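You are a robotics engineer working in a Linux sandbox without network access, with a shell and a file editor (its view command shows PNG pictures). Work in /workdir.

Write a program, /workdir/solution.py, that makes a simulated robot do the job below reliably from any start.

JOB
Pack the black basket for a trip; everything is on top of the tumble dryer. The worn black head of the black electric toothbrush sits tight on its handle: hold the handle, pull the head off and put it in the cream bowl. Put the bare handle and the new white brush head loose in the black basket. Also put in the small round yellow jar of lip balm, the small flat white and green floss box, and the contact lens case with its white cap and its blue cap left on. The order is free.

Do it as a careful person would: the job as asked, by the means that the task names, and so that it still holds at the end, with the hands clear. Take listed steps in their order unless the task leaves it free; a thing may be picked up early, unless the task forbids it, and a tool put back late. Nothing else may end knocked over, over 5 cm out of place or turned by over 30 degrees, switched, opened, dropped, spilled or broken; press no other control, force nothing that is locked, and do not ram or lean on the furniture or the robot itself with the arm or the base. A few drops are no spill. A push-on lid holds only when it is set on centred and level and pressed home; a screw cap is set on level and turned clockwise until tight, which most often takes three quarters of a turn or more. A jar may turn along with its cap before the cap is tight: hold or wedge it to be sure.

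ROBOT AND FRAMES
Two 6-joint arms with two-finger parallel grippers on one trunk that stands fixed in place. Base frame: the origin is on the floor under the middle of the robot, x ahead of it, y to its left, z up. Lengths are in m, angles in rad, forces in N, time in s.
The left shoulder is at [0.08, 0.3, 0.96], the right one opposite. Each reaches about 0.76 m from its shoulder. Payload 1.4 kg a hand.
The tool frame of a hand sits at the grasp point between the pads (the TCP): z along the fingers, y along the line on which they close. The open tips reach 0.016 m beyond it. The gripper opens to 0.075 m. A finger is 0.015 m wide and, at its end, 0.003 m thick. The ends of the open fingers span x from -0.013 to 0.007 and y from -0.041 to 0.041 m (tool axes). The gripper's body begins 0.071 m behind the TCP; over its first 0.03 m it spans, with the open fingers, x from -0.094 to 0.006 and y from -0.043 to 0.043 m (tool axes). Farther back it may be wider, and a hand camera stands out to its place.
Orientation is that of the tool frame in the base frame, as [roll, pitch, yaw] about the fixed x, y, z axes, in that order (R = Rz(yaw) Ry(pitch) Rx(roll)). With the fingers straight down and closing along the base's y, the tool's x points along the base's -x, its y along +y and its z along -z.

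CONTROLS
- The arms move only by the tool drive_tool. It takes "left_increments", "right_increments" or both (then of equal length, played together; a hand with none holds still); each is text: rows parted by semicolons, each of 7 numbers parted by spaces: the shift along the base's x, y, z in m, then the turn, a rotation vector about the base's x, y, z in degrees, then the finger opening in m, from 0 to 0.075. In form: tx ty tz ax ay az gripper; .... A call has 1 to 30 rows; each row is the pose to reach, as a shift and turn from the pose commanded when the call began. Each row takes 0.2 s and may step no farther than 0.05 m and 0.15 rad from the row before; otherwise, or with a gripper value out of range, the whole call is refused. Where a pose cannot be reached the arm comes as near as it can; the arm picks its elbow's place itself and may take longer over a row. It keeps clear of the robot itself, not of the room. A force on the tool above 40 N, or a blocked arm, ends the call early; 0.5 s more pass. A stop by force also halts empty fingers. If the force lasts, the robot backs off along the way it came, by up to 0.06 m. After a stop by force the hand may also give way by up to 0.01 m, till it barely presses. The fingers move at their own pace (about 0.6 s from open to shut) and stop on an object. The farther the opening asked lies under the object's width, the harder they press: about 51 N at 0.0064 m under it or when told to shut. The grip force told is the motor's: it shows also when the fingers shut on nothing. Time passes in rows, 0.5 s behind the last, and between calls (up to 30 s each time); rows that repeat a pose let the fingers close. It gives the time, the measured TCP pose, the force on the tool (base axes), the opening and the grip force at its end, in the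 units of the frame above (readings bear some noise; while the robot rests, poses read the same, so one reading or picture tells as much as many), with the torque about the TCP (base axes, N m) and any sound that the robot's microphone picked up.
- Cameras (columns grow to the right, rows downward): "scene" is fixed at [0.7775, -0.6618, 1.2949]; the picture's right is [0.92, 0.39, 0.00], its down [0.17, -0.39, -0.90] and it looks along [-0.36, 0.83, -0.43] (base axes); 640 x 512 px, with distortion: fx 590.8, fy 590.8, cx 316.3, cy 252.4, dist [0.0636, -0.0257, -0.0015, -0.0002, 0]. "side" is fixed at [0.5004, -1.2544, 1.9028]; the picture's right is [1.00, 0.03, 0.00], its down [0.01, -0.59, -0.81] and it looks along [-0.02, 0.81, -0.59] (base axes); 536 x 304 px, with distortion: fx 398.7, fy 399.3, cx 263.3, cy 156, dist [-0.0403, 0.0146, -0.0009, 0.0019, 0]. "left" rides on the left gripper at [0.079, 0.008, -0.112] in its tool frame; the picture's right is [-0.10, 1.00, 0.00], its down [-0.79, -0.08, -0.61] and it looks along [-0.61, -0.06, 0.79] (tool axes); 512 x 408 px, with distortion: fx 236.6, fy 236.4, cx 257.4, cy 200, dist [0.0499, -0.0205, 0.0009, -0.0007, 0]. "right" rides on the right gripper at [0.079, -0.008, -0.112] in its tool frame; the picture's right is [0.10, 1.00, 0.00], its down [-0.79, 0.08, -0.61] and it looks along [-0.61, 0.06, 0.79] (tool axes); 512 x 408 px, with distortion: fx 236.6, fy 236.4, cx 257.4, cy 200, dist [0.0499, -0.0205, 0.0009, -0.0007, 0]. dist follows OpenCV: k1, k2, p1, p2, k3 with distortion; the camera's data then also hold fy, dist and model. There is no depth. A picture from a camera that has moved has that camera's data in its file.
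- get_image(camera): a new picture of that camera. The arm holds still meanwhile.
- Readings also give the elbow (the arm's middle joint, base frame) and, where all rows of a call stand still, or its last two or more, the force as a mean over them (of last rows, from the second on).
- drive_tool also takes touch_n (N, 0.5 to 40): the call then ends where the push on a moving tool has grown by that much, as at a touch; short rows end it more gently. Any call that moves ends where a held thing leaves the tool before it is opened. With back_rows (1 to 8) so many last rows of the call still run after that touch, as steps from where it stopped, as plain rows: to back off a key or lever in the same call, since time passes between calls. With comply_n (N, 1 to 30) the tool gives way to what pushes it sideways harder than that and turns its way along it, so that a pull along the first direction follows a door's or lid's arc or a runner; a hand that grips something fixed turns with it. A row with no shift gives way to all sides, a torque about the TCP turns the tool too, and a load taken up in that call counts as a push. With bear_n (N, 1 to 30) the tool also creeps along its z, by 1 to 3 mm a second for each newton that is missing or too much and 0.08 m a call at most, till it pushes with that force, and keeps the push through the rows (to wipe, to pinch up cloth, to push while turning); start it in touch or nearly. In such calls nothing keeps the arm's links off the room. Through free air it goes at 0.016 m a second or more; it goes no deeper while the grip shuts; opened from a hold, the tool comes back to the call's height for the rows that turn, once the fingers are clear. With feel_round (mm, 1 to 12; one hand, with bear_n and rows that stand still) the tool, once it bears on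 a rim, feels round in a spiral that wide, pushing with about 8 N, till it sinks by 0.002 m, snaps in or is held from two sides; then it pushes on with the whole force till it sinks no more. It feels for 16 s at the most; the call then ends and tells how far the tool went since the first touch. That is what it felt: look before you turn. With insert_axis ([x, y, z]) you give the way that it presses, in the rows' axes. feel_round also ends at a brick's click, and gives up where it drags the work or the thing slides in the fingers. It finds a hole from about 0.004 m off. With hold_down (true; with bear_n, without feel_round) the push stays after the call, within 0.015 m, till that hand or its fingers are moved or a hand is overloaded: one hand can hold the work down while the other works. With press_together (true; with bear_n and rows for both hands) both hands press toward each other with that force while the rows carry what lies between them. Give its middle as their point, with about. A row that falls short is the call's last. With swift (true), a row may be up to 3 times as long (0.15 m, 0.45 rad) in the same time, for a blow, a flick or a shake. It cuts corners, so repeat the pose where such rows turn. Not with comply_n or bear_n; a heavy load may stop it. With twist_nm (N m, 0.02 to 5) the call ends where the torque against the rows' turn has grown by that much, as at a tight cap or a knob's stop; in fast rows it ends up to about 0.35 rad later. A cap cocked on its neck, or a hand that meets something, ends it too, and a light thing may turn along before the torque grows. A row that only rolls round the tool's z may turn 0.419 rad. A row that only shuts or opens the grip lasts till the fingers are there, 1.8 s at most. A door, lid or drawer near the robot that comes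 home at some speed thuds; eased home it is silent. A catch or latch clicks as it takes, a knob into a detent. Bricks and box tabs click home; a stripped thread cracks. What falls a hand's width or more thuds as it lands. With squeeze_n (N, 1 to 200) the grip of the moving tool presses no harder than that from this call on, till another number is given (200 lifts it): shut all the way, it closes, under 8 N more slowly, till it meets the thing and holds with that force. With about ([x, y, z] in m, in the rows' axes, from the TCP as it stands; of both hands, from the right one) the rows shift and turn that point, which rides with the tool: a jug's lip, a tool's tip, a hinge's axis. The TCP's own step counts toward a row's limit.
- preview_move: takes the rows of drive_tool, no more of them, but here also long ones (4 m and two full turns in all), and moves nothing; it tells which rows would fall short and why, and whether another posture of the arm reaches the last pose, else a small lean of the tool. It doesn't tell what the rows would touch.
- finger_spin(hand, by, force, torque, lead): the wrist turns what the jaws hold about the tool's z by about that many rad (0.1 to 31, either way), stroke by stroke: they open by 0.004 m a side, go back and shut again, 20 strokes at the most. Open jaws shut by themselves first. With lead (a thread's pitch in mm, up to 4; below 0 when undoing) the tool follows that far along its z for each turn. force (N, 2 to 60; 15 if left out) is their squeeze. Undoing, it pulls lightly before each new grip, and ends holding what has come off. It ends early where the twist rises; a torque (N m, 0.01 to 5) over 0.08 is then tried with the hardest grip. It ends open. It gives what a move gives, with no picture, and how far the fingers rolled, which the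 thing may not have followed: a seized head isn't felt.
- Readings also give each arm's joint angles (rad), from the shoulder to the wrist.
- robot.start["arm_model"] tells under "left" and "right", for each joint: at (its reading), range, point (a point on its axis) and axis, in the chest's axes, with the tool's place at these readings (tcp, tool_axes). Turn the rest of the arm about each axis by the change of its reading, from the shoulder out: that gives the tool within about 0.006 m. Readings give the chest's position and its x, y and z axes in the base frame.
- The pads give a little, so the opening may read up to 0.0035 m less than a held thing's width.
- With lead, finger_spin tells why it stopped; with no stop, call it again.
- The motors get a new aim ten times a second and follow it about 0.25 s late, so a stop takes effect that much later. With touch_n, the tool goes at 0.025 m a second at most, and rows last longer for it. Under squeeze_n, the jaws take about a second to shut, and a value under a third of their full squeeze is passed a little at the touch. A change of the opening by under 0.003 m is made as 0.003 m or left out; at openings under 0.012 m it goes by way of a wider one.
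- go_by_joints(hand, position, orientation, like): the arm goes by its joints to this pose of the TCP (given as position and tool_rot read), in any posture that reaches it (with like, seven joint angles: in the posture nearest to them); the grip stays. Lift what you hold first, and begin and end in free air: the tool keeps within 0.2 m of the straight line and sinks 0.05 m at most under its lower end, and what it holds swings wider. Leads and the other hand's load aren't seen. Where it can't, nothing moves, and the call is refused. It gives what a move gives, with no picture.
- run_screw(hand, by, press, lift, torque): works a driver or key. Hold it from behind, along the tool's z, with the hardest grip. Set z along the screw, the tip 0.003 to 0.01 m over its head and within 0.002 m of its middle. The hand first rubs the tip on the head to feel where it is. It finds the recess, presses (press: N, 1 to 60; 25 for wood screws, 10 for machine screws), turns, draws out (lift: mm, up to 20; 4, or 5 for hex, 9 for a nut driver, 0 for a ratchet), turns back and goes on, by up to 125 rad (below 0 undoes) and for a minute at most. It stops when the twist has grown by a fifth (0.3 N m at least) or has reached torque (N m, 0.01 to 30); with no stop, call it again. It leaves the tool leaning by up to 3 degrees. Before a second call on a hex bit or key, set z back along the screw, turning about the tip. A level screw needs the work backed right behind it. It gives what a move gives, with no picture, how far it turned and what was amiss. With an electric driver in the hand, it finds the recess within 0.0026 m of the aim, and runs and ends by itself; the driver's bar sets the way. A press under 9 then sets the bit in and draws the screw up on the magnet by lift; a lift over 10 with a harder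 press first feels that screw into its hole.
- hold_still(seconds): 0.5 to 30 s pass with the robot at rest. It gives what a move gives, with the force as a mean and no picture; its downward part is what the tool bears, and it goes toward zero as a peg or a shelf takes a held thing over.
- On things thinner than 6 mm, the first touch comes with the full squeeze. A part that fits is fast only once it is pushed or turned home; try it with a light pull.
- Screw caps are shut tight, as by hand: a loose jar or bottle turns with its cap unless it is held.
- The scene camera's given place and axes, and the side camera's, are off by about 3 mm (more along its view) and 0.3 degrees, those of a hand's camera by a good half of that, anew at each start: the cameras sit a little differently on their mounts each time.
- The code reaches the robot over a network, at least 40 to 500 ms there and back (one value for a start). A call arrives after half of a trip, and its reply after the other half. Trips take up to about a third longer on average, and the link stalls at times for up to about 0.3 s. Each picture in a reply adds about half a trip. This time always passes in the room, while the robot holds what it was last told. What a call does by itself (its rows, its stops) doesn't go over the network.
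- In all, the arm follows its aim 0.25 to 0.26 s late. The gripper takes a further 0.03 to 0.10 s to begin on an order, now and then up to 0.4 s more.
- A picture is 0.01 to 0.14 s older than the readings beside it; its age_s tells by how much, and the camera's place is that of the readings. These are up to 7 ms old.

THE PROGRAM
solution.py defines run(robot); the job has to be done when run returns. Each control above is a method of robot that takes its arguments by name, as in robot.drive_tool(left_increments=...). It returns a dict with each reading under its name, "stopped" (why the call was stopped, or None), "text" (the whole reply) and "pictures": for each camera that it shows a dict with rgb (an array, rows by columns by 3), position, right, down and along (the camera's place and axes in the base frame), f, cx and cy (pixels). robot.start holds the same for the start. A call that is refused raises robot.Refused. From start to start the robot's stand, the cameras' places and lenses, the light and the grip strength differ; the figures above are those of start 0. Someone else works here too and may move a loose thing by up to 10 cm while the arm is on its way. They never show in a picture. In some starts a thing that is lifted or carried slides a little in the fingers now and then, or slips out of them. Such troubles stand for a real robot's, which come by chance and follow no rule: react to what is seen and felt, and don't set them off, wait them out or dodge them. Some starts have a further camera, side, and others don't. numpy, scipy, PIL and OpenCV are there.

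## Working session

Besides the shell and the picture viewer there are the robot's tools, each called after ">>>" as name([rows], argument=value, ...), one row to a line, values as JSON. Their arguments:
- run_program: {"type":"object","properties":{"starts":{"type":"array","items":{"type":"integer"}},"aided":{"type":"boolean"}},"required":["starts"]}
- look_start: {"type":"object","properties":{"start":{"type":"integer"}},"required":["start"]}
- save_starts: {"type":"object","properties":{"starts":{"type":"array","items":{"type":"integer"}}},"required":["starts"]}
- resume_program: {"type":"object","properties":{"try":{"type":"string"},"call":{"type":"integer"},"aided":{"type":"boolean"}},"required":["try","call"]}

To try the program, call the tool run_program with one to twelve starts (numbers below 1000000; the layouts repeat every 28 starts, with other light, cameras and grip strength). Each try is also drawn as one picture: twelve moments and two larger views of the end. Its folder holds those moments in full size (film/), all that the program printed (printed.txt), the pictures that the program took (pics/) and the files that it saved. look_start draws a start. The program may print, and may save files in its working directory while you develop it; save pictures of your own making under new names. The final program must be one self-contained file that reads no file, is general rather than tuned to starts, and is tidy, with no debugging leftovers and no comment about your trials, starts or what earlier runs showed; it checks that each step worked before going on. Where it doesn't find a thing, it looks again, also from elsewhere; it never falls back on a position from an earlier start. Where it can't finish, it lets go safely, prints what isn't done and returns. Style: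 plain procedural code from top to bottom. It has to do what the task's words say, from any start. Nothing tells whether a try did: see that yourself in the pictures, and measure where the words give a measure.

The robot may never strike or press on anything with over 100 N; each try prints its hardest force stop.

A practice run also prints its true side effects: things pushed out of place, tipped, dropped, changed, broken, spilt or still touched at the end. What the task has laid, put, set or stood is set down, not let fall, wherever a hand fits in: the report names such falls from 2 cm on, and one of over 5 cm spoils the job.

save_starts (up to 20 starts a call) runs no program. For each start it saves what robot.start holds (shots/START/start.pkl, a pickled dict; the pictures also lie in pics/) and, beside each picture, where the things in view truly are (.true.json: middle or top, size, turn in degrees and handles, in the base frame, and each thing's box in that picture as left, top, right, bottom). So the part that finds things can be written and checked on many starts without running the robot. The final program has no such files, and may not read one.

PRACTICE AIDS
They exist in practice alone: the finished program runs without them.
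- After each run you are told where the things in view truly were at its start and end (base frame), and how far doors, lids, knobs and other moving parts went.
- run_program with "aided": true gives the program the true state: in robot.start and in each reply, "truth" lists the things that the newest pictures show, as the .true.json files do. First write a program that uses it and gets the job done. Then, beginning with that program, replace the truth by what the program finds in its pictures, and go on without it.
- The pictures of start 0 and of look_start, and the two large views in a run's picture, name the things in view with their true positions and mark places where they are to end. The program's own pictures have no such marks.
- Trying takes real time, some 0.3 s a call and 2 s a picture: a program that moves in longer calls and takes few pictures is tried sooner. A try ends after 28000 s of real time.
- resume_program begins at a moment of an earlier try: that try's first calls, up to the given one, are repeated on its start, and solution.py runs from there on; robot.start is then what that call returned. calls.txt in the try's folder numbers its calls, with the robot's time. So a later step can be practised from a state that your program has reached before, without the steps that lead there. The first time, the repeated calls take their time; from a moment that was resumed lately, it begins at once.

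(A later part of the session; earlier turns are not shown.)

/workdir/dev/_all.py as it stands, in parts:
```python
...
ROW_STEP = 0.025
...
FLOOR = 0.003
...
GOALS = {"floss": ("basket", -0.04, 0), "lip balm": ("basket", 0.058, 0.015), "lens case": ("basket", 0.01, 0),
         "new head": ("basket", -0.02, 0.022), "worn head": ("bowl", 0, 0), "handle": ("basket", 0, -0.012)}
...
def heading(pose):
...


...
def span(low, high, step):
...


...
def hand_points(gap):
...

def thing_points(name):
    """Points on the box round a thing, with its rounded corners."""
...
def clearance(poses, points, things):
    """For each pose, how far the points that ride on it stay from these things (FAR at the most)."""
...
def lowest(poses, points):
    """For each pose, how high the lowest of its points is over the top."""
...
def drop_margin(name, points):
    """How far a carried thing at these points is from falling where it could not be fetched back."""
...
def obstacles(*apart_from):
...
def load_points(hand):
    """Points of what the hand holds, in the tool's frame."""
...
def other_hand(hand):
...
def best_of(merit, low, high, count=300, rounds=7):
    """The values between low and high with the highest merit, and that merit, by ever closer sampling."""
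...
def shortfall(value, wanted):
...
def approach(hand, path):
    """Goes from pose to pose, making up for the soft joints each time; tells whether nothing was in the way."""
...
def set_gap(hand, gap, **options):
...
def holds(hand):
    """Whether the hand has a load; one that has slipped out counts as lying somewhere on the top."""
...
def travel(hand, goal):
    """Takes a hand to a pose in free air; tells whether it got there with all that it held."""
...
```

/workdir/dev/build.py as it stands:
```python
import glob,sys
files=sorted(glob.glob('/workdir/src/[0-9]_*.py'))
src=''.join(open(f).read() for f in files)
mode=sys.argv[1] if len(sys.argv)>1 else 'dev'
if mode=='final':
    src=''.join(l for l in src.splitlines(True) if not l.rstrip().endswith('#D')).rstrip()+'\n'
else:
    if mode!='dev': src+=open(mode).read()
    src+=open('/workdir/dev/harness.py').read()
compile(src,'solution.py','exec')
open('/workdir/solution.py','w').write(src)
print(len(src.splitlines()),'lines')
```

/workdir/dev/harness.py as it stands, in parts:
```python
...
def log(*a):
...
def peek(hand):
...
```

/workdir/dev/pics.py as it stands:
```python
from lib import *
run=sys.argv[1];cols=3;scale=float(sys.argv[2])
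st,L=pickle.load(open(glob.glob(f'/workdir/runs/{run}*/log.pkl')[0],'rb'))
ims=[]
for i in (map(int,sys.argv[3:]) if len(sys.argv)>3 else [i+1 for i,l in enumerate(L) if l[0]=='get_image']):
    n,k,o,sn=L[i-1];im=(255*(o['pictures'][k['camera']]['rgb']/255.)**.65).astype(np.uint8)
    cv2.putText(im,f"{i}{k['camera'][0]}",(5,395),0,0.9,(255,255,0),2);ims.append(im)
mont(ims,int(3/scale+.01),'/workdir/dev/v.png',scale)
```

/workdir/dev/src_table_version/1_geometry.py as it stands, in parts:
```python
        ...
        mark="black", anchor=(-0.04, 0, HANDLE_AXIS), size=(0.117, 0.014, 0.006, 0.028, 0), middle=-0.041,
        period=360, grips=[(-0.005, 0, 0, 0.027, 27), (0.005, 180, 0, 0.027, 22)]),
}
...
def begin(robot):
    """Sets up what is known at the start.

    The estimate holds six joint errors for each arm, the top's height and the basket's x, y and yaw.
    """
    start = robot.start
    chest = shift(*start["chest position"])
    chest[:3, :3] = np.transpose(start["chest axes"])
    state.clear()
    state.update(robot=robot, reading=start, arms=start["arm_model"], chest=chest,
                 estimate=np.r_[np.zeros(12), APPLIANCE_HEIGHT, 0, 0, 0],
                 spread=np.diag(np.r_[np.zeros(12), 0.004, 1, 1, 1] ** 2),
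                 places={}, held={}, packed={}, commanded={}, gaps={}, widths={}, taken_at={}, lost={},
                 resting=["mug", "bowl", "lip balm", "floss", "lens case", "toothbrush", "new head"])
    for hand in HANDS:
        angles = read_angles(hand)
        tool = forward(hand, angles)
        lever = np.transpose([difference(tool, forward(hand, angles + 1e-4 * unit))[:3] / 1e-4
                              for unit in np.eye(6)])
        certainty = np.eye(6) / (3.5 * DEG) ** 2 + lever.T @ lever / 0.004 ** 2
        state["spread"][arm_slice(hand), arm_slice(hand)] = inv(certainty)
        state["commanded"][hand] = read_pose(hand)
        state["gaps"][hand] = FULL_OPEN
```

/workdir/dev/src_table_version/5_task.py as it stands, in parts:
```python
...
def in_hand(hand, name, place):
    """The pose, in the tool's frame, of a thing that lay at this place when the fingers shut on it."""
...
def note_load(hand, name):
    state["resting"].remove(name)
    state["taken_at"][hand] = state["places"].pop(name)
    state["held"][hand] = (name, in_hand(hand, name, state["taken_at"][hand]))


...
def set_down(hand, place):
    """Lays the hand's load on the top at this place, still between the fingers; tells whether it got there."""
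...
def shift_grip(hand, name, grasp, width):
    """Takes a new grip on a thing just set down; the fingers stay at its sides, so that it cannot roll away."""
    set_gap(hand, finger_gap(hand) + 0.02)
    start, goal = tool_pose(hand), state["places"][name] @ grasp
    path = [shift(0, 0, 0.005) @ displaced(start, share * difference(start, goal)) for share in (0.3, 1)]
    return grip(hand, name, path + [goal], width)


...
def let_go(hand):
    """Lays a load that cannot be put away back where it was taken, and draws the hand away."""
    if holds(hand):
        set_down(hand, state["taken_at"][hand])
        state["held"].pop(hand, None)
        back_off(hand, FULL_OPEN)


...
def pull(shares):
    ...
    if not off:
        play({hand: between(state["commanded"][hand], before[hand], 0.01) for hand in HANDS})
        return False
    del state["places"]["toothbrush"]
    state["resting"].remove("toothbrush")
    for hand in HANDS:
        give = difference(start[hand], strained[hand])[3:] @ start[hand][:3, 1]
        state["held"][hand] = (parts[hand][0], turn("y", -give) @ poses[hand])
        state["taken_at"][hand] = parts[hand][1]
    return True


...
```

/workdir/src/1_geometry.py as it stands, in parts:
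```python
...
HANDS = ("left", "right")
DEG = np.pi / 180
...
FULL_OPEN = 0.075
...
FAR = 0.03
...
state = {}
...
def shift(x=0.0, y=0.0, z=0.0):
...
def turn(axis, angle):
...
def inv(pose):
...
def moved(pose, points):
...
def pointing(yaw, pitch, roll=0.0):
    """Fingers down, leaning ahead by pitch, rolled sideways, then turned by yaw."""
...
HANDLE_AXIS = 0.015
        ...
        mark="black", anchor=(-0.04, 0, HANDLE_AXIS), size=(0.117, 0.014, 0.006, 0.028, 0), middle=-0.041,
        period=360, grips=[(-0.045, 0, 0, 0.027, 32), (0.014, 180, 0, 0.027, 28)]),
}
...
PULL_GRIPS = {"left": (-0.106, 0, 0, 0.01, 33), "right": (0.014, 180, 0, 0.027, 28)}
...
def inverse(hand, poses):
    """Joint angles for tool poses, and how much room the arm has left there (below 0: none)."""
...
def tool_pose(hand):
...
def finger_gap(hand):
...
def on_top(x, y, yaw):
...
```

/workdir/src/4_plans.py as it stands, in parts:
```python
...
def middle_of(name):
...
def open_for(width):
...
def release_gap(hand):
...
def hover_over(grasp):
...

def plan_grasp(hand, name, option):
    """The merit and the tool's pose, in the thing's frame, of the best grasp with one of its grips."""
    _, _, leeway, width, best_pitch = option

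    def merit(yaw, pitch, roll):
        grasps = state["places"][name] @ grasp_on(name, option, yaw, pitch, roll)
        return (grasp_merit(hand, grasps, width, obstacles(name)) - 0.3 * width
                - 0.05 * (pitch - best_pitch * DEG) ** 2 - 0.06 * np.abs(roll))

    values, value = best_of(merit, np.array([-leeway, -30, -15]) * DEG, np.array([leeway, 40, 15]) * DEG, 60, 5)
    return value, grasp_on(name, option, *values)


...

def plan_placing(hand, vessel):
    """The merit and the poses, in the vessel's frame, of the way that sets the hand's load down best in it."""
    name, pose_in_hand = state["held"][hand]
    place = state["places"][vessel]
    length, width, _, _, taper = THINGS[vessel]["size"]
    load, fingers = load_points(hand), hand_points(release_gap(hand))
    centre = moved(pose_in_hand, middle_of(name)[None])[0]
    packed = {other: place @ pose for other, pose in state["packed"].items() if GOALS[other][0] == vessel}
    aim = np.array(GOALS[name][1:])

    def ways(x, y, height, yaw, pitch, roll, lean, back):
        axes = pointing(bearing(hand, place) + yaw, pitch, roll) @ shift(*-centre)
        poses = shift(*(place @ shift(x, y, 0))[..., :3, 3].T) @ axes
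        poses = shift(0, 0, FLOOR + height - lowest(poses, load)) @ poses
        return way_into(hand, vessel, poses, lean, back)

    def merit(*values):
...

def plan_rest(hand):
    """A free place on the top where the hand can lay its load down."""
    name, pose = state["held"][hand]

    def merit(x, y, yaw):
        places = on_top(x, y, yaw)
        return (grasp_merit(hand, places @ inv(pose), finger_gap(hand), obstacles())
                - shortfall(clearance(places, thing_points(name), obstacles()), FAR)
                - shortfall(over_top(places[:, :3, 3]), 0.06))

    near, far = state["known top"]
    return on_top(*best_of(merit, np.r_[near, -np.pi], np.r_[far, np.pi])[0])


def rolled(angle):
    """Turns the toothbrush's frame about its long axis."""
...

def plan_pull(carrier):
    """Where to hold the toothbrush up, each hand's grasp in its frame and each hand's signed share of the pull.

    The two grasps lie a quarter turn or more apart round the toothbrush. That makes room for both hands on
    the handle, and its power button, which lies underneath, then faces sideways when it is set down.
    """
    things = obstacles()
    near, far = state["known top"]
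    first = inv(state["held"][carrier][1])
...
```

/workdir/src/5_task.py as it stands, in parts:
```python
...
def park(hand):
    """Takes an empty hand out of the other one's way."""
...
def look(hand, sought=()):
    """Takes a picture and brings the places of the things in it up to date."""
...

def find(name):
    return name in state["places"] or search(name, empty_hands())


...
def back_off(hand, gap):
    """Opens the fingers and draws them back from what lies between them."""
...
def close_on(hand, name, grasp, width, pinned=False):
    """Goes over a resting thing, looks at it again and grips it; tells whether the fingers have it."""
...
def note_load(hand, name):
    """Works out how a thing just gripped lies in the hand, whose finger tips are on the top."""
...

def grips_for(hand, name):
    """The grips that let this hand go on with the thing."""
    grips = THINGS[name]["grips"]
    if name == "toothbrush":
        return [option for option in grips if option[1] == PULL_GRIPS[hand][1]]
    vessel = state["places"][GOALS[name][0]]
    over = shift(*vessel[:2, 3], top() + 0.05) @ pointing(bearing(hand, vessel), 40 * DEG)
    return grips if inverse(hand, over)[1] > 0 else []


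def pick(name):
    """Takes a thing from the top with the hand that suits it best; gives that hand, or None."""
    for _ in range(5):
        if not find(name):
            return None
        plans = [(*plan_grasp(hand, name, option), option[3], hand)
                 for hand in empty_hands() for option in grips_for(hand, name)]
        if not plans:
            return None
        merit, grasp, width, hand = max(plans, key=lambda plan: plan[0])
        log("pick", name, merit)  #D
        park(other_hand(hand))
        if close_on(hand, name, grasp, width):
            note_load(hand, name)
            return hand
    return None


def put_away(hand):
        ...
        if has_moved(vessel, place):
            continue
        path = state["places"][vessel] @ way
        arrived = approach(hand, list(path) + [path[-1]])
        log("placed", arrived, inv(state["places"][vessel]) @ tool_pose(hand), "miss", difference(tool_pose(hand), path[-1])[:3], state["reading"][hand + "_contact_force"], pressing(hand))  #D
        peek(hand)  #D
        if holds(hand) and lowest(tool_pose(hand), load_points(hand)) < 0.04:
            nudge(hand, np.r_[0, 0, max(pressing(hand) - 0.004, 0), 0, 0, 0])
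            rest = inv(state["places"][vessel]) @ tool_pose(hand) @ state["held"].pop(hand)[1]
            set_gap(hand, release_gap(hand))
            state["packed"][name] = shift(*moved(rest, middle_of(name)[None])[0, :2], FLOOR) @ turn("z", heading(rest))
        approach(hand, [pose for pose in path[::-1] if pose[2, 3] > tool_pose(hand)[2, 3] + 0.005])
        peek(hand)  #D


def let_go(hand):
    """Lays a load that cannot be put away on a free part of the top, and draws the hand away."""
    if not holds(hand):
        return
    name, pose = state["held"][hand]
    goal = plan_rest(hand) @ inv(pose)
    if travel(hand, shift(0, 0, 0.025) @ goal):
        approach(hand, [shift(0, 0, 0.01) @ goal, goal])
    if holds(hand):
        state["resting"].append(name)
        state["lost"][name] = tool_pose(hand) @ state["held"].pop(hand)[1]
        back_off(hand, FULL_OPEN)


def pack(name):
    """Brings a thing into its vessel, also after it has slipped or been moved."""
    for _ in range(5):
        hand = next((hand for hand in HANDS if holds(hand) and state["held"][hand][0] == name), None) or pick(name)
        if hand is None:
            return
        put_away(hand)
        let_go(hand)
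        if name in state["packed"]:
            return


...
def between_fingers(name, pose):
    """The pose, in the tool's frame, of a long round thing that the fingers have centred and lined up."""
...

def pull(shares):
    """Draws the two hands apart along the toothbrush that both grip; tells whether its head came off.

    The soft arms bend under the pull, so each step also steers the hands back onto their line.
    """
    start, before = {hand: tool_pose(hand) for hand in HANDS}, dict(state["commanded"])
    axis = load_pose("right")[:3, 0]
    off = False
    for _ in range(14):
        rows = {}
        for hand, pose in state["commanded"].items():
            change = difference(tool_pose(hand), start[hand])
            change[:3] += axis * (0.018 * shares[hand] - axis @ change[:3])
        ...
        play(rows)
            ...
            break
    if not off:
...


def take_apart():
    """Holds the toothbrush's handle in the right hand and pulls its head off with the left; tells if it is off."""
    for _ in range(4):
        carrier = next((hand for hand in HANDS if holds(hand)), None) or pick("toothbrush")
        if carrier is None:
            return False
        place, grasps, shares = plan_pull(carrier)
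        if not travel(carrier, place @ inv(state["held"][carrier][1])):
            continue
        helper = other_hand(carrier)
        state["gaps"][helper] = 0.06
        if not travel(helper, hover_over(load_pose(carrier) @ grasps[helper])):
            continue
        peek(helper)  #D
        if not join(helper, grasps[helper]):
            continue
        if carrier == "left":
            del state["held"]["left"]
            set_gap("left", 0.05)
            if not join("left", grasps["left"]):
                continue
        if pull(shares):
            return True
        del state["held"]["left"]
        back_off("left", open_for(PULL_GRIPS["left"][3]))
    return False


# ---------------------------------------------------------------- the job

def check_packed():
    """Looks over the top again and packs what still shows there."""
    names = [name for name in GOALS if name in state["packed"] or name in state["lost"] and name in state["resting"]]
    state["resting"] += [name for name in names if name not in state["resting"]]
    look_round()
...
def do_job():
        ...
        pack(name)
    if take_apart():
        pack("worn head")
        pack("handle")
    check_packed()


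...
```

```bash
cd /workdir/dev && python pics.py 013_start21 1 27 31 38 50 52 69 && cp v.png v1.png && ls ../runs/013_start21/film
```

```text
00_0s.png
01_15s.png
02_27s.png
03_42s.png
04_53s.png
05_66s.png
06_72s.png
07_85s.png
08_95s.png
09_108s.png
10_121s.png
11_134s.png
```

View /workdir/dev/v1.png

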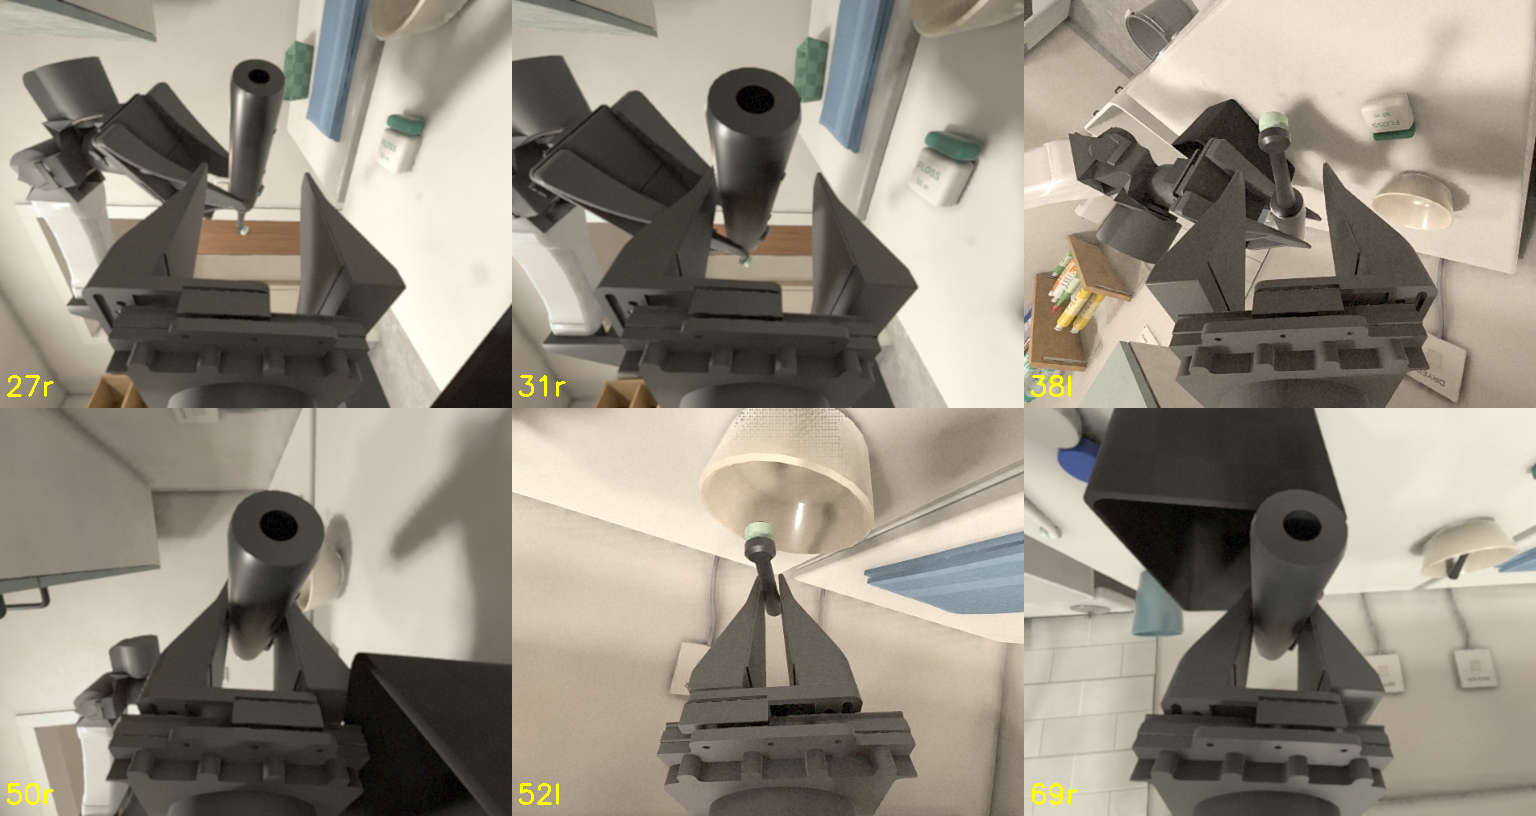

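View /workdir/runs/013_start21/film.png

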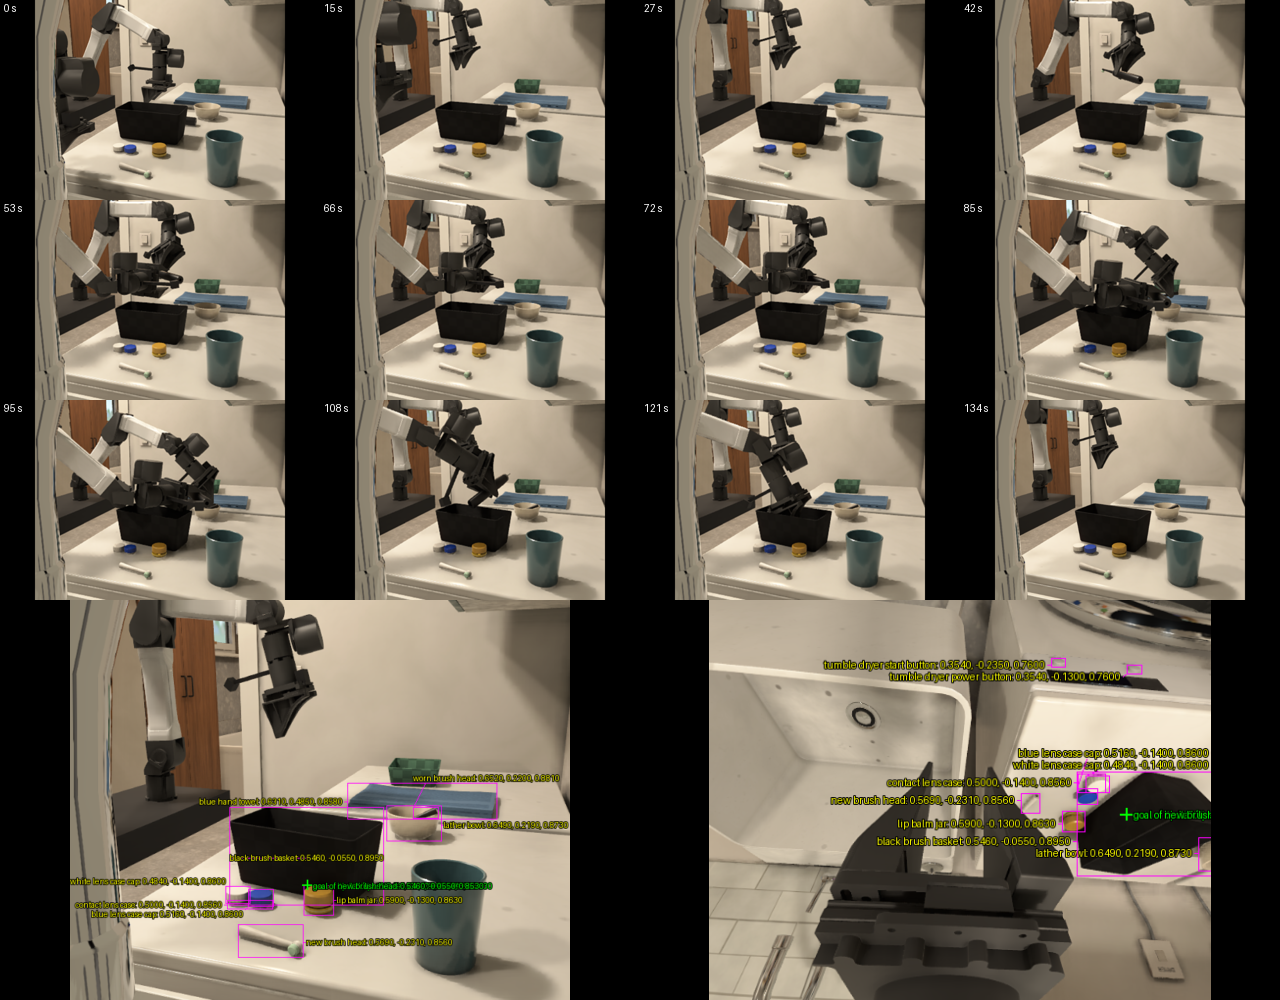

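```bash
cd /workdir && cp -r src dev/src_air_version && python - <<'E'
old=lambda f:open('dev/src_table_version/'+f).read()
air=lambda f:open('dev/src_air_version/'+f).read()
cut=lambda s,a,b:s[s.index(a):s.index(b) if b else None]
s=old('1_geometry.py').replace(" taken_at={},","")
s=s.replace("grips=[(-0.005, 0, 0, 0.027, 27), (0.005, 180, 0, 0.027, 22)]),","grips=[(-0.045, 0, 0, 0.027, 32), (0.014, 180, 0, 0.027, 28)]),")
open('src/1_geometry.py','w').write(s)

s=old('4_plans.py');a=air('4_plans.py')
s=s.replace('def plan_pull(',cut(a,'def plan_rest','def plan_pull')+'''def plan_handover(giver):
    """Where to hold the toothbrush up, and the other hand's grasp in its frame, a third of a turn round it."""
    taker = other_hand(giver)
    along, way, _, _, pitch = grips_for(taker, "toothbrush")[0]
    grasps = {giver: inv(state["held"][giver][1]),
              taker: rolled((way / 90 - 1) * 115 * DEG) @ shift(along, 0, HANDLE_AXIS) @ pointing(way * DEG, pitch * DEG)}

    def place(x, y, height, yaw, roll):
        return shift(0, 0, height) @ on_top(x, y, yaw) @ rolled(roll)

    def merit(*values):
        places = place(*values)
        cost = 0.2 * values[2] + 0.3 * shortfall(drop_margin("toothbrush", places[:, :3, 3]), 0.04)
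        bodies = [(places, thing_points("toothbrush"))]
        for hand, grasp in grasps.items():
            poses = np.array([places @ grasp, places @ hover_over(grasp)])
            room = inverse(hand, poses)[1].min(0)
            cost += 0.1 * shortfall(room, 0.25) + shortfall(room, 0.05)
            bodies += [(pose, hand_points(FULL_OPEN)) for pose in poses]
        hopeful = cost < np.percentile(cost, 25)
        for poses, points in bodies:
            sunk = shift(0, 0, -0.015) @ poses[hopeful]
            cost[hopeful] += 3 * shortfall(np.minimum(clearance(sunk, points, obstacles()), lowest(sunk, points)), FAR)
        return np.where(hopeful, -cost, -1 - cost)

    near, far = state["known top"]
    values, value = best_of(merit, np.r_[near, 0.05, np.array([-150, -130]) * DEG],
                            np.r_[far, 0.22, np.array([0, 130]) * DEG], 900, 10)
    log("handover plan", value, values[:3], (values[3:] / DEG).round())  #D
    return place(*values), grasps[taker]


def plan_pull(''')
t=old('5_task.py')
g=cut(t,'def grips_for','def pick(');t=t.replace(g,'')
s=s.replace('def plan_grasp(',g+'def plan_grasp(')
open('src/4_plans.py','w').write(s)

a=air('5_task.py')
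t=t.replace('''    state["taken_at"][hand] = state["places"].pop(name)
    state["held"][hand] = (name, in_hand(hand, name, state["taken_at"][hand]))''','''    state["held"][hand] = (name, in_hand(hand, name, state["places"].pop(name)))''')
t=t.replace('''        state["taken_at"][hand] = parts[hand][1]
''','')
t=t.replace('''    """Lays a load that cannot be put away back where it was taken, and draws the hand away."""
    if holds(hand):
        set_down(hand, state["taken_at"][hand])''','''    """Lays a load that cannot be put away on a free part of the top, and draws the hand away."""
    if holds(hand):
        set_down(hand, plan_rest(hand))''')
t=t.replace('''    set_gap(hand, finger_gap(hand) + 0.02)
    start,''','''    set_gap(hand, finger_gap(hand) + 0.016)
    look(hand)
    start,''')
t=t.replace('def pull(','''def between_fingers(pose):
    """The toothbrush's pose in the tool's frame, once the fingers have centred it and lined it up."""
    middle = middle_of("toothbrush")
    x, _, z = moved(pose, middle[None])[0]
    lean = np.arctan2(-pose[2, 0], pose[0, 0])
    return shift(x, 0, z) @ turn("y", lean) @ turn("x", np.pi * (pose[0, 0] > 0)) @ shift(*-middle)


def hand_over(giver):
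    """Passes the toothbrush to the other hand, so that it is never laid on the power button on its underside."""
    taker, pose = other_hand(giver), state["held"][giver][1]
    place, grasp = plan_handover(giver)
    state["gaps"][taker] = 0.06
    if not travel(giver, place @ inv(pose)) or not travel(taker, hover_over(tool_pose(giver) @ pose @ grasp)):
        return
    approach(taker, [tool_pose(giver) @ pose @ grasp @ shift(0, 0, back) for back in (-0.025, -0.008, 0)])
    peek(taker)  #D
    set_gap(taker, 0, squeeze_n=200)
    state["widths"][taker] = finger_gap(taker)
    log("handover gap", finger_gap(taker))  #D
    empty = taker
    if holds(giver) and abs(finger_gap(taker) - state["widths"][giver]) < 0.005:
        state["held"] = {taker: ("toothbrush", between_fingers(inv(tool_pose(taker)) @ tool_pose(giver) @ pose))}
        empty = giver
    back_off(empty, 0.055)
    park(empty)


def pull(''')
t=t.replace(cut(t,'def take_apart','# ---------------------------------------------------------------- the job'),'''def take_apart():
    """Holds the toothbrush's handle and pulls its head off; gives the place where that was done, or None."""
    for _ in range(4):
        giver = pick("toothbrush")
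        if giver is None:
            return None
        hand_over(giver)
        carrier = holder_of("toothbrush")
        if carrier is None:
            continue
        place, grasps, shares = plan_pull(carrier)
        if not set_down(carrier, place):
            let_go(carrier)
            continue
        if not shift_grip(carrier, "toothbrush", grasps[carrier], PULL_GRIPS[carrier][3]):
            continue
        helper = other_hand(carrier)
        if any(close_on(helper, "toothbrush", grasps[helper], PULL_GRIPS[helper][3], True) for _ in range(3)):
            if pull(shares):
                return place
            back_off(helper, open_for(PULL_GRIPS[helper][3]))
        back_off(carrier, FULL_OPEN)
    return None


def level_handle(place):
    """The pull turns the handle between the fingers; a new grip on the top makes it level again."""
    if holds("right") and set_down("right", place):
        grasp = plan_grasp("right", "handle", PULL_GRIPS["right"])[1]
        if shift_grip("right", "handle", grasp, PULL_GRIPS["right"][3]):
            note_load("right", "handle")


''')
t=t.replace('''    if take_apart():
        pack("worn head")
        park("left")
        level_handle()''','''    place = take_apart()
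    if place is not None:
        pack("worn head")
        park("left")
        level_handle(place)''')
t=t.replace('''next((hand for hand in HANDS if holds(hand) and state["held"][hand][0] == name), None) or pick(name)''','holder_of(name) or pick(name)')
t=t.replace('''def find(name)''','''def holder_of(name):
    return next((hand for hand in HANDS if holds(hand) and state["held"][hand][0] == name), None)


def find(name)''')
open('src/5_task.py','w').write(t)
E
diff src/2_vision.py dev/src_table_version/2_vision.py; python dev/build.py
```

```text
1605 lines
```

>>> run_program(starts=[19,20,21], aided=true)

```text
start 19: the program ran to its end; ended at 354 s after 235 calls; force stops 0; side effects: none; picture: runs/014_start19/film.png
truly, at the start (base frame, m): electric toothbrush middle [0.506, 0.22, 0.866], turned -90.0 degrees; black brush basket top [0.48, 0.08, 0.853], turned 0.0 degrees; lip balm jar middle [0.54, -0.03, 0.863], turned -90.0 degrees; sealed floss box middle [0.47, 0.32, 0.858], turned -90.0 degrees; contact lens case middle [0.45, -0.04, 0.856], turned 0.0 degrees; new brush head middle [0.519, -0.131, 0.856], turned 0.0 degrees; worn brush head middle [0.389, 0.22, 0.865], turned -90.0 degrees; tumble dryer water tank middle [0.378, 0.308, 0.768], slid to 0.0 (shut 0.0, open 0.2); lather bowl middle [0.6, 0.32, 0.873], turned -90.0 degrees; tumble dryer start button middle [0.304, -0.135, 0.76], slid to -0.0 (shut 0.0, open 0.002); tumble dryer program dial middle [0.296, 0.125, 0.776], turned to 0.0 degrees (shut 0.0, open 315.0); black brush basket middle [0.48, 0.08, 0.895], turned 0.0 degrees; washing machine start button middle [0.324, 0.495, 0.76], slid to -0.0 (shut 0.0, open 0.002); white lens case cap middle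 [0.434, -0.04, 0.86], turned 0.0 degrees; blue lens case cap middle [0.466, -0.04, 0.86], turned 0.0 degrees; tumble dryer power button middle [0.304, -0.03, 0.76], slid to -0.0 (shut 0.0, open 0.002)
truly, at the end (base frame, m): electric toothbrush middle [0.47, 0.074, 0.884], turned -90.0 degrees; lip balm jar middle [0.526, 0.103, 0.874], turned -98.0 degrees; sealed floss box middle [0.441, 0.071, 0.862], turned -178.0 degrees; new brush head middle [0.453, 0.107, 0.87], turned -61.0 degrees; tumble dryer water tank middle [0.378, 0.308, 0.768], slid to 0.0 (shut 0.0, open 0.2); washing machine start button middle [0.324, 0.495, 0.76], slid to -0.0 (shut 0.0, open 0.002); worn brush head middle [0.593, 0.32, 0.882], turned 0.0 degrees; lather bowl middle [0.6, 0.32, 0.873], turned -90.0 degrees; blue lens case cap middle [0.492, 0.101, 0.864], turned 84.0 degrees; tumble dryer program dial middle [0.296, 0.125, 0.776], turned to 0.0 degrees (shut 0.0, open 315.0); tumble dryer start button middle [0.304, -0.135, 0.76], slid to -0.0 (shut 0.0, open 0.002); black brush basket middle [0.478, 0.082, 0.895], turned 1.0 degrees; white lens case cap middle [0.488, 0.069, 0.864], turned 84.0 degrees; blue hand towel middle [0.581, 0.585, 0.858], its own corners [[0.428, 0.484, 0.855], [0.728, 0.484, 0.854], [0.729, 0.492, 0.863], [0.431, 0.493, 0.864]], 58% lying open; tumble dryer power button middle [0.304, -0.03, 0.76], slid to -0.0 (shut 0.0, open 0.002)
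truly, parts that move: tumble dryer water tank slides from 0 (shut) to 200 (open) mm: 0 at the start, 0 to 0 on the way, 0 at the end; tumble dryer start button slides from 0 (shut) to 2 (open) mm: -0 at the start, -0 to -0 on the way, -0 at the end; tumble dryer program dial turns from 0 (shut) to 315 (open) degrees: 0 at the start, 0 to 0 on the way, 0 at the end; washing machine start button slides from 0 (shut) to 2 (open) mm: -0 at the start, -0 to -0 on the way, -0 at the end; tumble dryer power button slides from 0 (shut) to 2 (open) mm: -0 at the start, -0 to -0 on the way, -0 at the end; toothbrush power button slides from 0 (shut) to 3 (open) mm: -0 at the start, -0 to -0 on the way, -0 at the end

start 20: the program ran to its end; ended at 388 s after 224 calls; force stops 0; side effects: none; picture: runs/014_start20/film.png
truly, at the start (base frame, m): electric toothbrush middle [0.506, 0.17, 0.866], turned -90.0 degrees; black brush basket top [0.48, 0.03, 0.853], turned 0.0 degrees; lip balm jar middle [0.54, -0.08, 0.863], turned -90.0 degrees; sealed floss box middle [0.47, 0.27, 0.858], turned -90.0 degrees; contact lens case middle [0.45, -0.09, 0.856], turned 0.0 degrees; new brush head middle [0.519, -0.181, 0.856], turned 0.0 degrees; tumble dryer water tank middle [0.378, 0.258, 0.768], slid to 0.0 (shut 0.0, open 0.2); worn brush head middle [0.389, 0.17, 0.865], turned -90.0 degrees; tumble dryer start button middle [0.304, -0.185, 0.76], slid to -0.0 (shut 0.0, open 0.002); washing machine start button middle [0.324, 0.445, 0.76], slid to -0.0 (shut 0.0, open 0.002); lather bowl middle [0.6, 0.27, 0.873], turned -90.0 degrees; white lens case cap middle [0.434, -0.09, 0.86], turned 0.0 degrees; blue lens case cap middle [0.466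, -0.09, 0.86], turned 0.0 degrees; tumble dryer power button middle [0.304, -0.08, 0.76], slid to -0.0 (shut 0.0, open 0.002); tumble dryer program dial middle [0.296, 0.075, 0.776], turned to 0.0 degrees (shut 0.0, open 315.0); black brush basket middle [0.48, 0.03, 0.895], turned 0.0 degrees
truly, at the end (base frame, m): electric toothbrush middle [0.478, 0.036, 0.89], turned 130.0 degrees; black brush basket top [0.48, 0.03, 0.853], turned 0.0 degrees; lip balm jar middle [0.531, 0.041, 0.867], turned -83.0 degrees; sealed floss box middle [0.448, 0.02, 0.862], turned -180.0 degrees; new brush head middle [0.456, 0.059, 0.871], turned -85.0 degrees; washing machine start button middle [0.324, 0.445, 0.76], slid to -0.0 (shut 0.0, open 0.002); tumble dryer water tank middle [0.378, 0.258, 0.768], slid to 0.0 (shut 0.0, open 0.2); tumble dryer start button middle [0.304, -0.185, 0.76], slid to -0.0 (shut 0.0, open 0.002); worn brush head middle [0.597, 0.263, 0.882], turned 118.0 degrees; lather bowl middle [0.6, 0.27, 0.873], turned -90.0 degrees; blue hand towel middle [0.581, 0.535, 0.858], its own corners [[0.428, 0.434, 0.855], [0.728, 0.434, 0.854], [0.729, 0.442, 0.863], [0.431, 0.443, 0.864]], 58% lying open; tumble dryer power button middle [0.304, -0.08, 0.76], slid to -0.0 (shut 0.0, open 0.002); tumble dryer program dial middle [0.296, 0.075, 0.776], turned to 0.0 degrees (shut 0.0, open 315.0); blue lens case cap middle [0.496, 0.051, 0.864], turned 87.0 degrees; black brush basket middle [0.48, 0.03, 0.895], turned 0.0 degrees; white lens case cap middle [0.494, 0.019, 0.864], turned 87.0 degrees
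truly, parts that move: tumble dryer water tank slides from 0 (shut) to 200 (open) mm: 0 at the start, 0 to 0 on the way, 0 at the end; tumble dryer start button slides from 0 (shut) to 2 (open) mm: -0 at the start, -0 to -0 on the way, -0 at the end; washing machine start button slides from 0 (shut) to 2 (open) mm: -0 at the start, -0 to -0 on the way, -0 at the end; tumble dryer power button slides from 0 (shut) to 2 (open) mm: -0 at the start, -0 to -0 on the way, -0 at the end; tumble dryer program dial turns from 0 (shut) to 315 (open) degrees: 0 at the start, 0 to 0 on the way, 0 at the end; toothbrush power button slides from 0 (shut) to 3 (open) mm: -0 at the start, -0 to -0 on the way, -0 at the end

start 21: the program ran to its end; ended at 334 s after 226 calls; force stops 0; side effects: none; picture: runs/014_start21/film.png
truly, at the start (base frame, m): electric toothbrush middle [0.556, 0.12, 0.866], turned -90.0 degrees; black brush basket top [0.53, -0.02, 0.853], turned 0.0 degrees; lip balm jar middle [0.59, -0.13, 0.863], turned -90.0 degrees; sealed floss box middle [0.52, 0.22, 0.858], turned -90.0 degrees; contact lens case middle [0.5, -0.14, 0.856], turned 0.0 degrees; new brush head middle [0.569, -0.231, 0.856], turned 0.0 degrees; tumble dryer start button middle [0.354, -0.235, 0.76], slid to -0.0 (shut 0.0, open 0.002); tumble dryer water tank middle [0.428, 0.208, 0.768], slid to 0.0 (shut 0.0, open 0.2); washing machine start button middle [0.374, 0.395, 0.76], slid to -0.0 (shut 0.0, open 0.002); worn brush head middle [0.439, 0.12, 0.865], turned -90.0 degrees; white lens case cap middle [0.484, -0.14, 0.86], turned 0.0 degrees; blue lens case cap middle [0.516, -0.14, 0.86], turned 0.0 degrees; tumble dryer power button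 middle [0.354, -0.13, 0.76], slid to -0.0 (shut 0.0, open 0.002); washing machine power button middle [0.374, 0.5, 0.76], slid to -0.0 (shut 0.0, open 0.002); lather bowl middle [0.65, 0.22, 0.873], turned -90.0 degrees; blue hand towel middle [0.631, 0.485, 0.858], its own corners [[0.478, 0.384, 0.855], [0.778, 0.384, 0.854], [0.779, 0.392, 0.863], [0.481, 0.393, 0.864]], 58% lying open
truly, at the end (base frame, m): electric toothbrush middle [0.541, 0.002, 0.897], turned 74.0 degrees; black brush basket top [0.53, -0.018, 0.853], turned 1.0 degrees; lip balm jar middle [0.562, -0.007, 0.867], turned -53.0 degrees; sealed floss box middle [0.512, -0.02, 0.862], turned -173.0 degrees; new brush head middle [0.504, -0.026, 0.89], turned 111.0 degrees; tumble dryer start button middle [0.354, -0.235, 0.76], slid to -0.0 (shut 0.0, open 0.002); tumble dryer power button middle [0.354, -0.13, 0.76], slid to -0.0 (shut 0.0, open 0.002); worn brush head middle [0.65, 0.229, 0.882], turned -74.0 degrees; blue hand towel middle [0.631, 0.485, 0.858], its own corners [[0.478, 0.384, 0.855], [0.778, 0.384, 0.854], [0.779, 0.392, 0.863], [0.481, 0.393, 0.864]], 58% lying open; lather bowl middle [0.651, 0.219, 0.873], turned -90.0 degrees; white lens case cap middle [0.505, -0.038, 0.881], turned 92.0 degrees; blue lens case cap middle [0.504, -0.006, 0.881], turned 92.0 degrees; black brush basket middle [0.53, -0.018, 0.895], turned 1.0 degrees
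truly, parts that move: tumble dryer start button slides from 0 (shut) to 2 (open) mm: -0 at the start, -0 to -0 on the way, -0 at the end; tumble dryer water tank slides from 0 (shut) to 200 (open) mm: 0 at the start, 0 to 0 on the way, 0 at the end; washing machine start button slides from 0 (shut) to 2 (open) mm: -0 at the start, -0 to -0 on the way, -0 at the end; tumble dryer power button slides from 0 (shut) to 2 (open) mm: -0 at the start, -0 to -0 on the way, -0 at the end; washing machine power button slides from 0 (shut) to 2 (open) mm: -0 at the start, -0 to -0 on the way, -0 at the end; tumble dryer program dial turns from 0 (shut) to 315 (open) degrees: 0 at the start, 0 to 0 on the way, 0 at the end; toothbrush power button slides from 0 (shut) to 3 (open) mm: -0 at the start, -0 to -0 on the way, -0 at the end
```

```bash
cd /workdir && cat > dev/ev.sh <<'E'
#!/bin/bash
grep -E "STOP|LOST|Error|NOVESSEL|STILL|placed False|click|thud|SHORT|DROP" /workdir/runs/$1*/log.txt | cut -c15-190 | sed 's/\/log.txt//; s/_start/s/'
E
chmod +x dev/ev.sh; dev/ev.sh 014; awk '/pick toothbrush/{f=1} f' runs/014_start19/log.txt | grep -v -E "travel|\] pull \[" | cut -c1-200 | head -36; echo; sed -n '/plan floss/,/pick new/p' runs/014_start21/log.txt | grep -E "plan|placed|held"| cut -c1-200
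```

```text
014s19:[192 t282] STOP row 5 (right hand): the held thing left the tool; the commanded 
014s19:[193 t286] LOST handle <0.391,-0.100,0.952|124,22,1>
014s19:[213 t320] placed False <0.004,-0.006,0.049|-0,23,-6> miss [-0.005,0.0012,-0.0043] [1.0, -0.4, 5.7] 0.0219
014s20:[105 t183] placed False <-0.035,0.007,0.045|5,19,3> miss [-0.0004,0.0005,-0.0082] [-8.9, -6.7, 3.9] 0.0217
014s20:[202 t348] placed False <-0.007,0.005,0.053|-1,26,5> miss [-0.0016,-0.0018,-0.0109] [-2.9, -3.2, 5.0] 0.0234
014s21:[108 t162] placed False <-0.036,0.012,0.053|3,22,6> miss [-0.0051,-0.0038,-0.0163] [-0.9, 1.0, 9.1] 0.0352
014s21:[205 t301] placed False <-0.002,0.015,0.066|1,28,13> miss [-0.0061,-0.0044,-0.0239] [-7.7, -3.6, 4.9] 0.0281
[111 t164] pick toothbrush -0.0081
[112 t169] grasp toothbrush left <0.458,0.221,0.865|-2,32,-0>
[114 t172] look left  |baske -3,-4,-1 |mug |bowl 1,-6 |tooth 2,-4,-1
[117 t176] down True 0.0012 miss [0.0018,0.0011,-0.0013] [-5.2, 1.1, 6.2] press 0.0061
[119 t177] peek left  |baske -3,-4,-1 |bowl 1,-6
[120 t178] gap 0.0273 59.4
[120 t178] handover plan -0.0245 [0.4268,-0.0855,0.1227] [-46.,-30.]
[127 t197] peek right  |baske -3,-4,-1 |bowl ||held tooth -0,-0,5 y-3 t30/86 foot0.95
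[128 t198] handover gap 0.0267
[131 t206] pull plan -0.0257 [0.3853,-0.097] [-56.,40.,22.,-0.] 0.6777
[135 t217] set down toothbrush [-0.0017,-0.0008,-0.0034] 0.0129
[137 t218] peek right  |baske -3,-4,-1 |bowl ||held tooth -6,-5,-9 y-179 t0/90 foot0.855
[139 t220] look right  |baske -2,-3,-1
[142 t224] down True -0.0004 miss [-0.0003,-0.0006,0.0005] [5.4, 2.4, 2.5] press -0.0004
[144 t224] peek right  |baske -2,-3,-1 |bowl
[145 t226] gap 0.0273 59.9
[145 t226] grasp toothbrush left <0.326,-0.008,0.864|-56,40,0>
[147 t230] look left  |baske -3,-2,-1 |tooth -6,-2,1
[150 t234] down True 0.0030 miss [-0.001,0.0014,-0.003] [-4.1, 5.6, 4.6] press 0.0054
[152 t235] peek left  |baske -3,-2,-1 |bowl
[153 t236] gap 0.0102 61
[160 t244] HEARD heard: pop
[160 t245] plan worn head left merit -0.0709 [-0.0035,0.0012,0.0092] [-14.,24.,4.,3.] 0.0141
[163 t252] look left  |mug 1,-12 |bowl -2,3 ||held worn  -2,9,-1 y-76 t25/56 foot0.899 ||held handl -6,-2,-4 y-1 t9/90 foot0.865
[168 t258] placed True <0.006,-0.000,0.032|-13,24,4> miss [0.0011,-0.0007,0.0003] [-9.0, -0.2, -0.6] 0.0037
[169 t258] peek left  |baske -3,-2,-1 |bowl -2,3 ||held worn  -2,9,-2 y-78 t26/55 foot0.855 ||held handl -7,-2,-4 y-1 t9/90 foot0.865
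[176 t265] peek left  |baske -3,-2,-1 |bowl -2,3 ||held handl -6,-2,-4 y-1 t9/90 foot0.865
[181 t274] set down handle [-0.0023,-0.0017,-0.0014] 0.0134
[183 t274] peek right  |baske -3,-2,-1 |bowl ||held handl -6,-4,-4 y-18 t1/88 foot0.848
[185 t276] look right  |baske -3,-2,-1
[188 t279] down True -0.0001 miss [-0.0002,-0.0012,0.] [0.7, 0.5, 2.0] press 0.0008
[190 t280] peek right  |baske -3,-2,-1 |bowl -2,3
[191 t282] gap 0.0273 59.8
[191 t282] plan handle right merit -0.0780 [-0.002,0.0127,0.0134] [-36.,29.,9.,7.] 0.0235
[192 t282] STOP row 5 (right hand): the held thing left the tool; the commanded 
[193 t286] LOST handle <0.391,-0.100,0.952|124,22,1>

[23 t39] plan floss left merit -0.0366 [-0.0181,0.0015,0.0117] [-53.,18.,9.,7.] 0.0335
[25 t46] look left  |baske 2,5,0 |mug 10,-5 ||held floss -1,6,6 y-1 t14/14 foot0.952
[31 t53] placed True <-0.019,0.012,0.035|-86,19,9> miss [-0.0009,0.0009,0.0004] [-3.7, 2.3, -0.5] 0.0032
[32 t53] peek left  |baske 2,5,0 |bowl 5,6 ||held floss -0,7,4 y0 t9/10 foot0.857
[50 t79] plan lip balm right merit -0.0400 [0.0333,0.0184,0.0069] [53.,38.,-10.,22.] 0.0163
[52 t85] look right  |baske 7,8,1 ||held lip b 0,12,9 y105 t43/43 foot0.938
[58 t92] placed True <0.033,0.013,0.043|84,38,-11> miss [-0.0022,-0.0013,-0.0053] [4.5, 0.8, 4.1] 0.0133
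[59 t92] peek right  |baske 7,8,1 |bowl 5,6 ||held lip b 4,15,11 y96 t26/26 foot0.849
[76 t114] plan lens case right merit -0.0412 [-0.0273,0.0003,0.0132] [60.,20.,-7.,22.] 0.0129
[78 t121] look right  |baske 7,8,1 |bowl 4,17 ||held lens  4,5,2 y3 t28/27 foot0.951
[84 t128] placed True <-0.028,-0.005,0.043|89,21,-8> miss [-0.001,-0.0006,-0.0069] [-4.9, -2.1, 2.7] 0.0159
[85 t128] peek right  |baske 7,8,1 |bowl 4,17 ||held lens  8,5,4 y2 t8/8 foot0.869
```

```bash
cd /workdir && python - <<'E'
p='src/5_task.py';s=open(p).read()
s=s.replace('''            rest = inv(state["places"][vessel]) @ tool_pose(hand) @ state["held"].pop(hand)[1]
            set_gap(hand, release_gap(hand))
            state["packed"][name] = shift(*moved(rest, middle_of(name)[None])[0, :2], FLOOR) @ turn("z", heading(rest))
''','''            pose = inv(state["places"][vessel]) @ tool_pose(hand) @ state["held"].pop(hand)[1]
            set_gap(hand, release_gap(hand))
            state["packed"][name] = settled(name, pose)
''')
open(p,'w').write(s)
p='src/4_plans.py';s=open(p).read()
s=s.replace('''    packed = {other: place @ pose for other, pose in state["packed"].items() if GOALS[other][0] == vessel}
''','''    packed = {other: place @ pose for other, pose in contents(vessel).items()}
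''')
s=s.replace('''def plan_placing(''','''def contents(vessel):
    return {name: pose for name, pose in state["packed"].items() if GOALS[name][0] == vessel}


def settled(name, pose):
    """Where a thing let go at this pose in its vessel comes to lie: on the floor or on what is there."""
    x, y, _ = moved(pose, middle_of(name)[None])[0]
    poses = shift(x, y, span(FLOOR, 0.05, 0.002)) @ turn("z", heading(pose))
    free = clearance(poses, np.concatenate([thing_points(name), [middle_of(name)]]), contents(GOALS[name][0]))
    return poses[np.argmax(free > -0.004)]


def plan_placing(''')
open(p,'w').write(s)
E
cat > dev/drops.py <<'E'


_follow = follow
_drops = {}
def follow(hand, path, step=ROW_STEP, **options):
    if hand in state["held"]:
        name = state["held"][hand][0]
        rng = np.random.default_rng(int(state["reading"]["time"] * 1000))
        path = np.array(path)
        high = np.nonzero(lowest(path, load_points(hand)) > rng.uniform(0.03, 0.06))[0]
        if _drops.get(name, 0) < 1 and len(high) and lowest(tool_pose(hand), load_points(hand)) < 0.03:
            _drops[name] = _drops.get(name, 0) + 1
            k = min(high[0] + rng.integers(0, 4), len(path) - 1)
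            _follow(hand, path[:k + 1], step)
            log("DROP", name, tool_pose(hand))
            set_gap(hand, finger_gap(hand) + 0.012)
            set_gap(hand, 0)
            return "dropped"
    return _follow(hand, path, step, **options)
E
python dev/build.py dev/drops.py; cd dev; python v2.py 014_start19:139:toothbrush 014_start19:185:handle 014_start19:147:toothbrush
```

```text
1636 lines
014_start19:139:toothbrush MISS share 0.96 (array([ 0.38, -0.11, -0.9 ]), array([0.47, 0.25]), array([0.83, 1.  ]), array([0]), np.float64(0.3491239316239316)) (array([ 0.3 , -0.03,  5.3 ]), array([0.23, 0.33]), array([0.4, 1. ]), array([0]), np.float64(0.25984848484848483))
014_start19:185:handle MISS share 0.97 (array([ 0.39, -0.1 , -0.99]), array([0.54]), array([0.93]), array([-0.53,  0.  ,  0.  ]), np.float64(0.2686933883455763)) (array([ 0.39, -0.1 , -0.97]), array([0.56]), array([0.93]), array([-0.59,  0.  ,  0.  ]), np.float64(0.2527638869020674))
014_start19:147:toothbrush found share 0.45 (array([ 0.39, -0.1 , -0.96]), array([0.9 , 0.78]), array([0.26, 1.  ]), array([0]), np.float64(0.7411513157894737)) (array([ 0.38, -0.1 , -0.97]), array([0.82, 0.79]), array([0.29, 1.  ]), array([0]), np.float64(0.715829346092504))
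```

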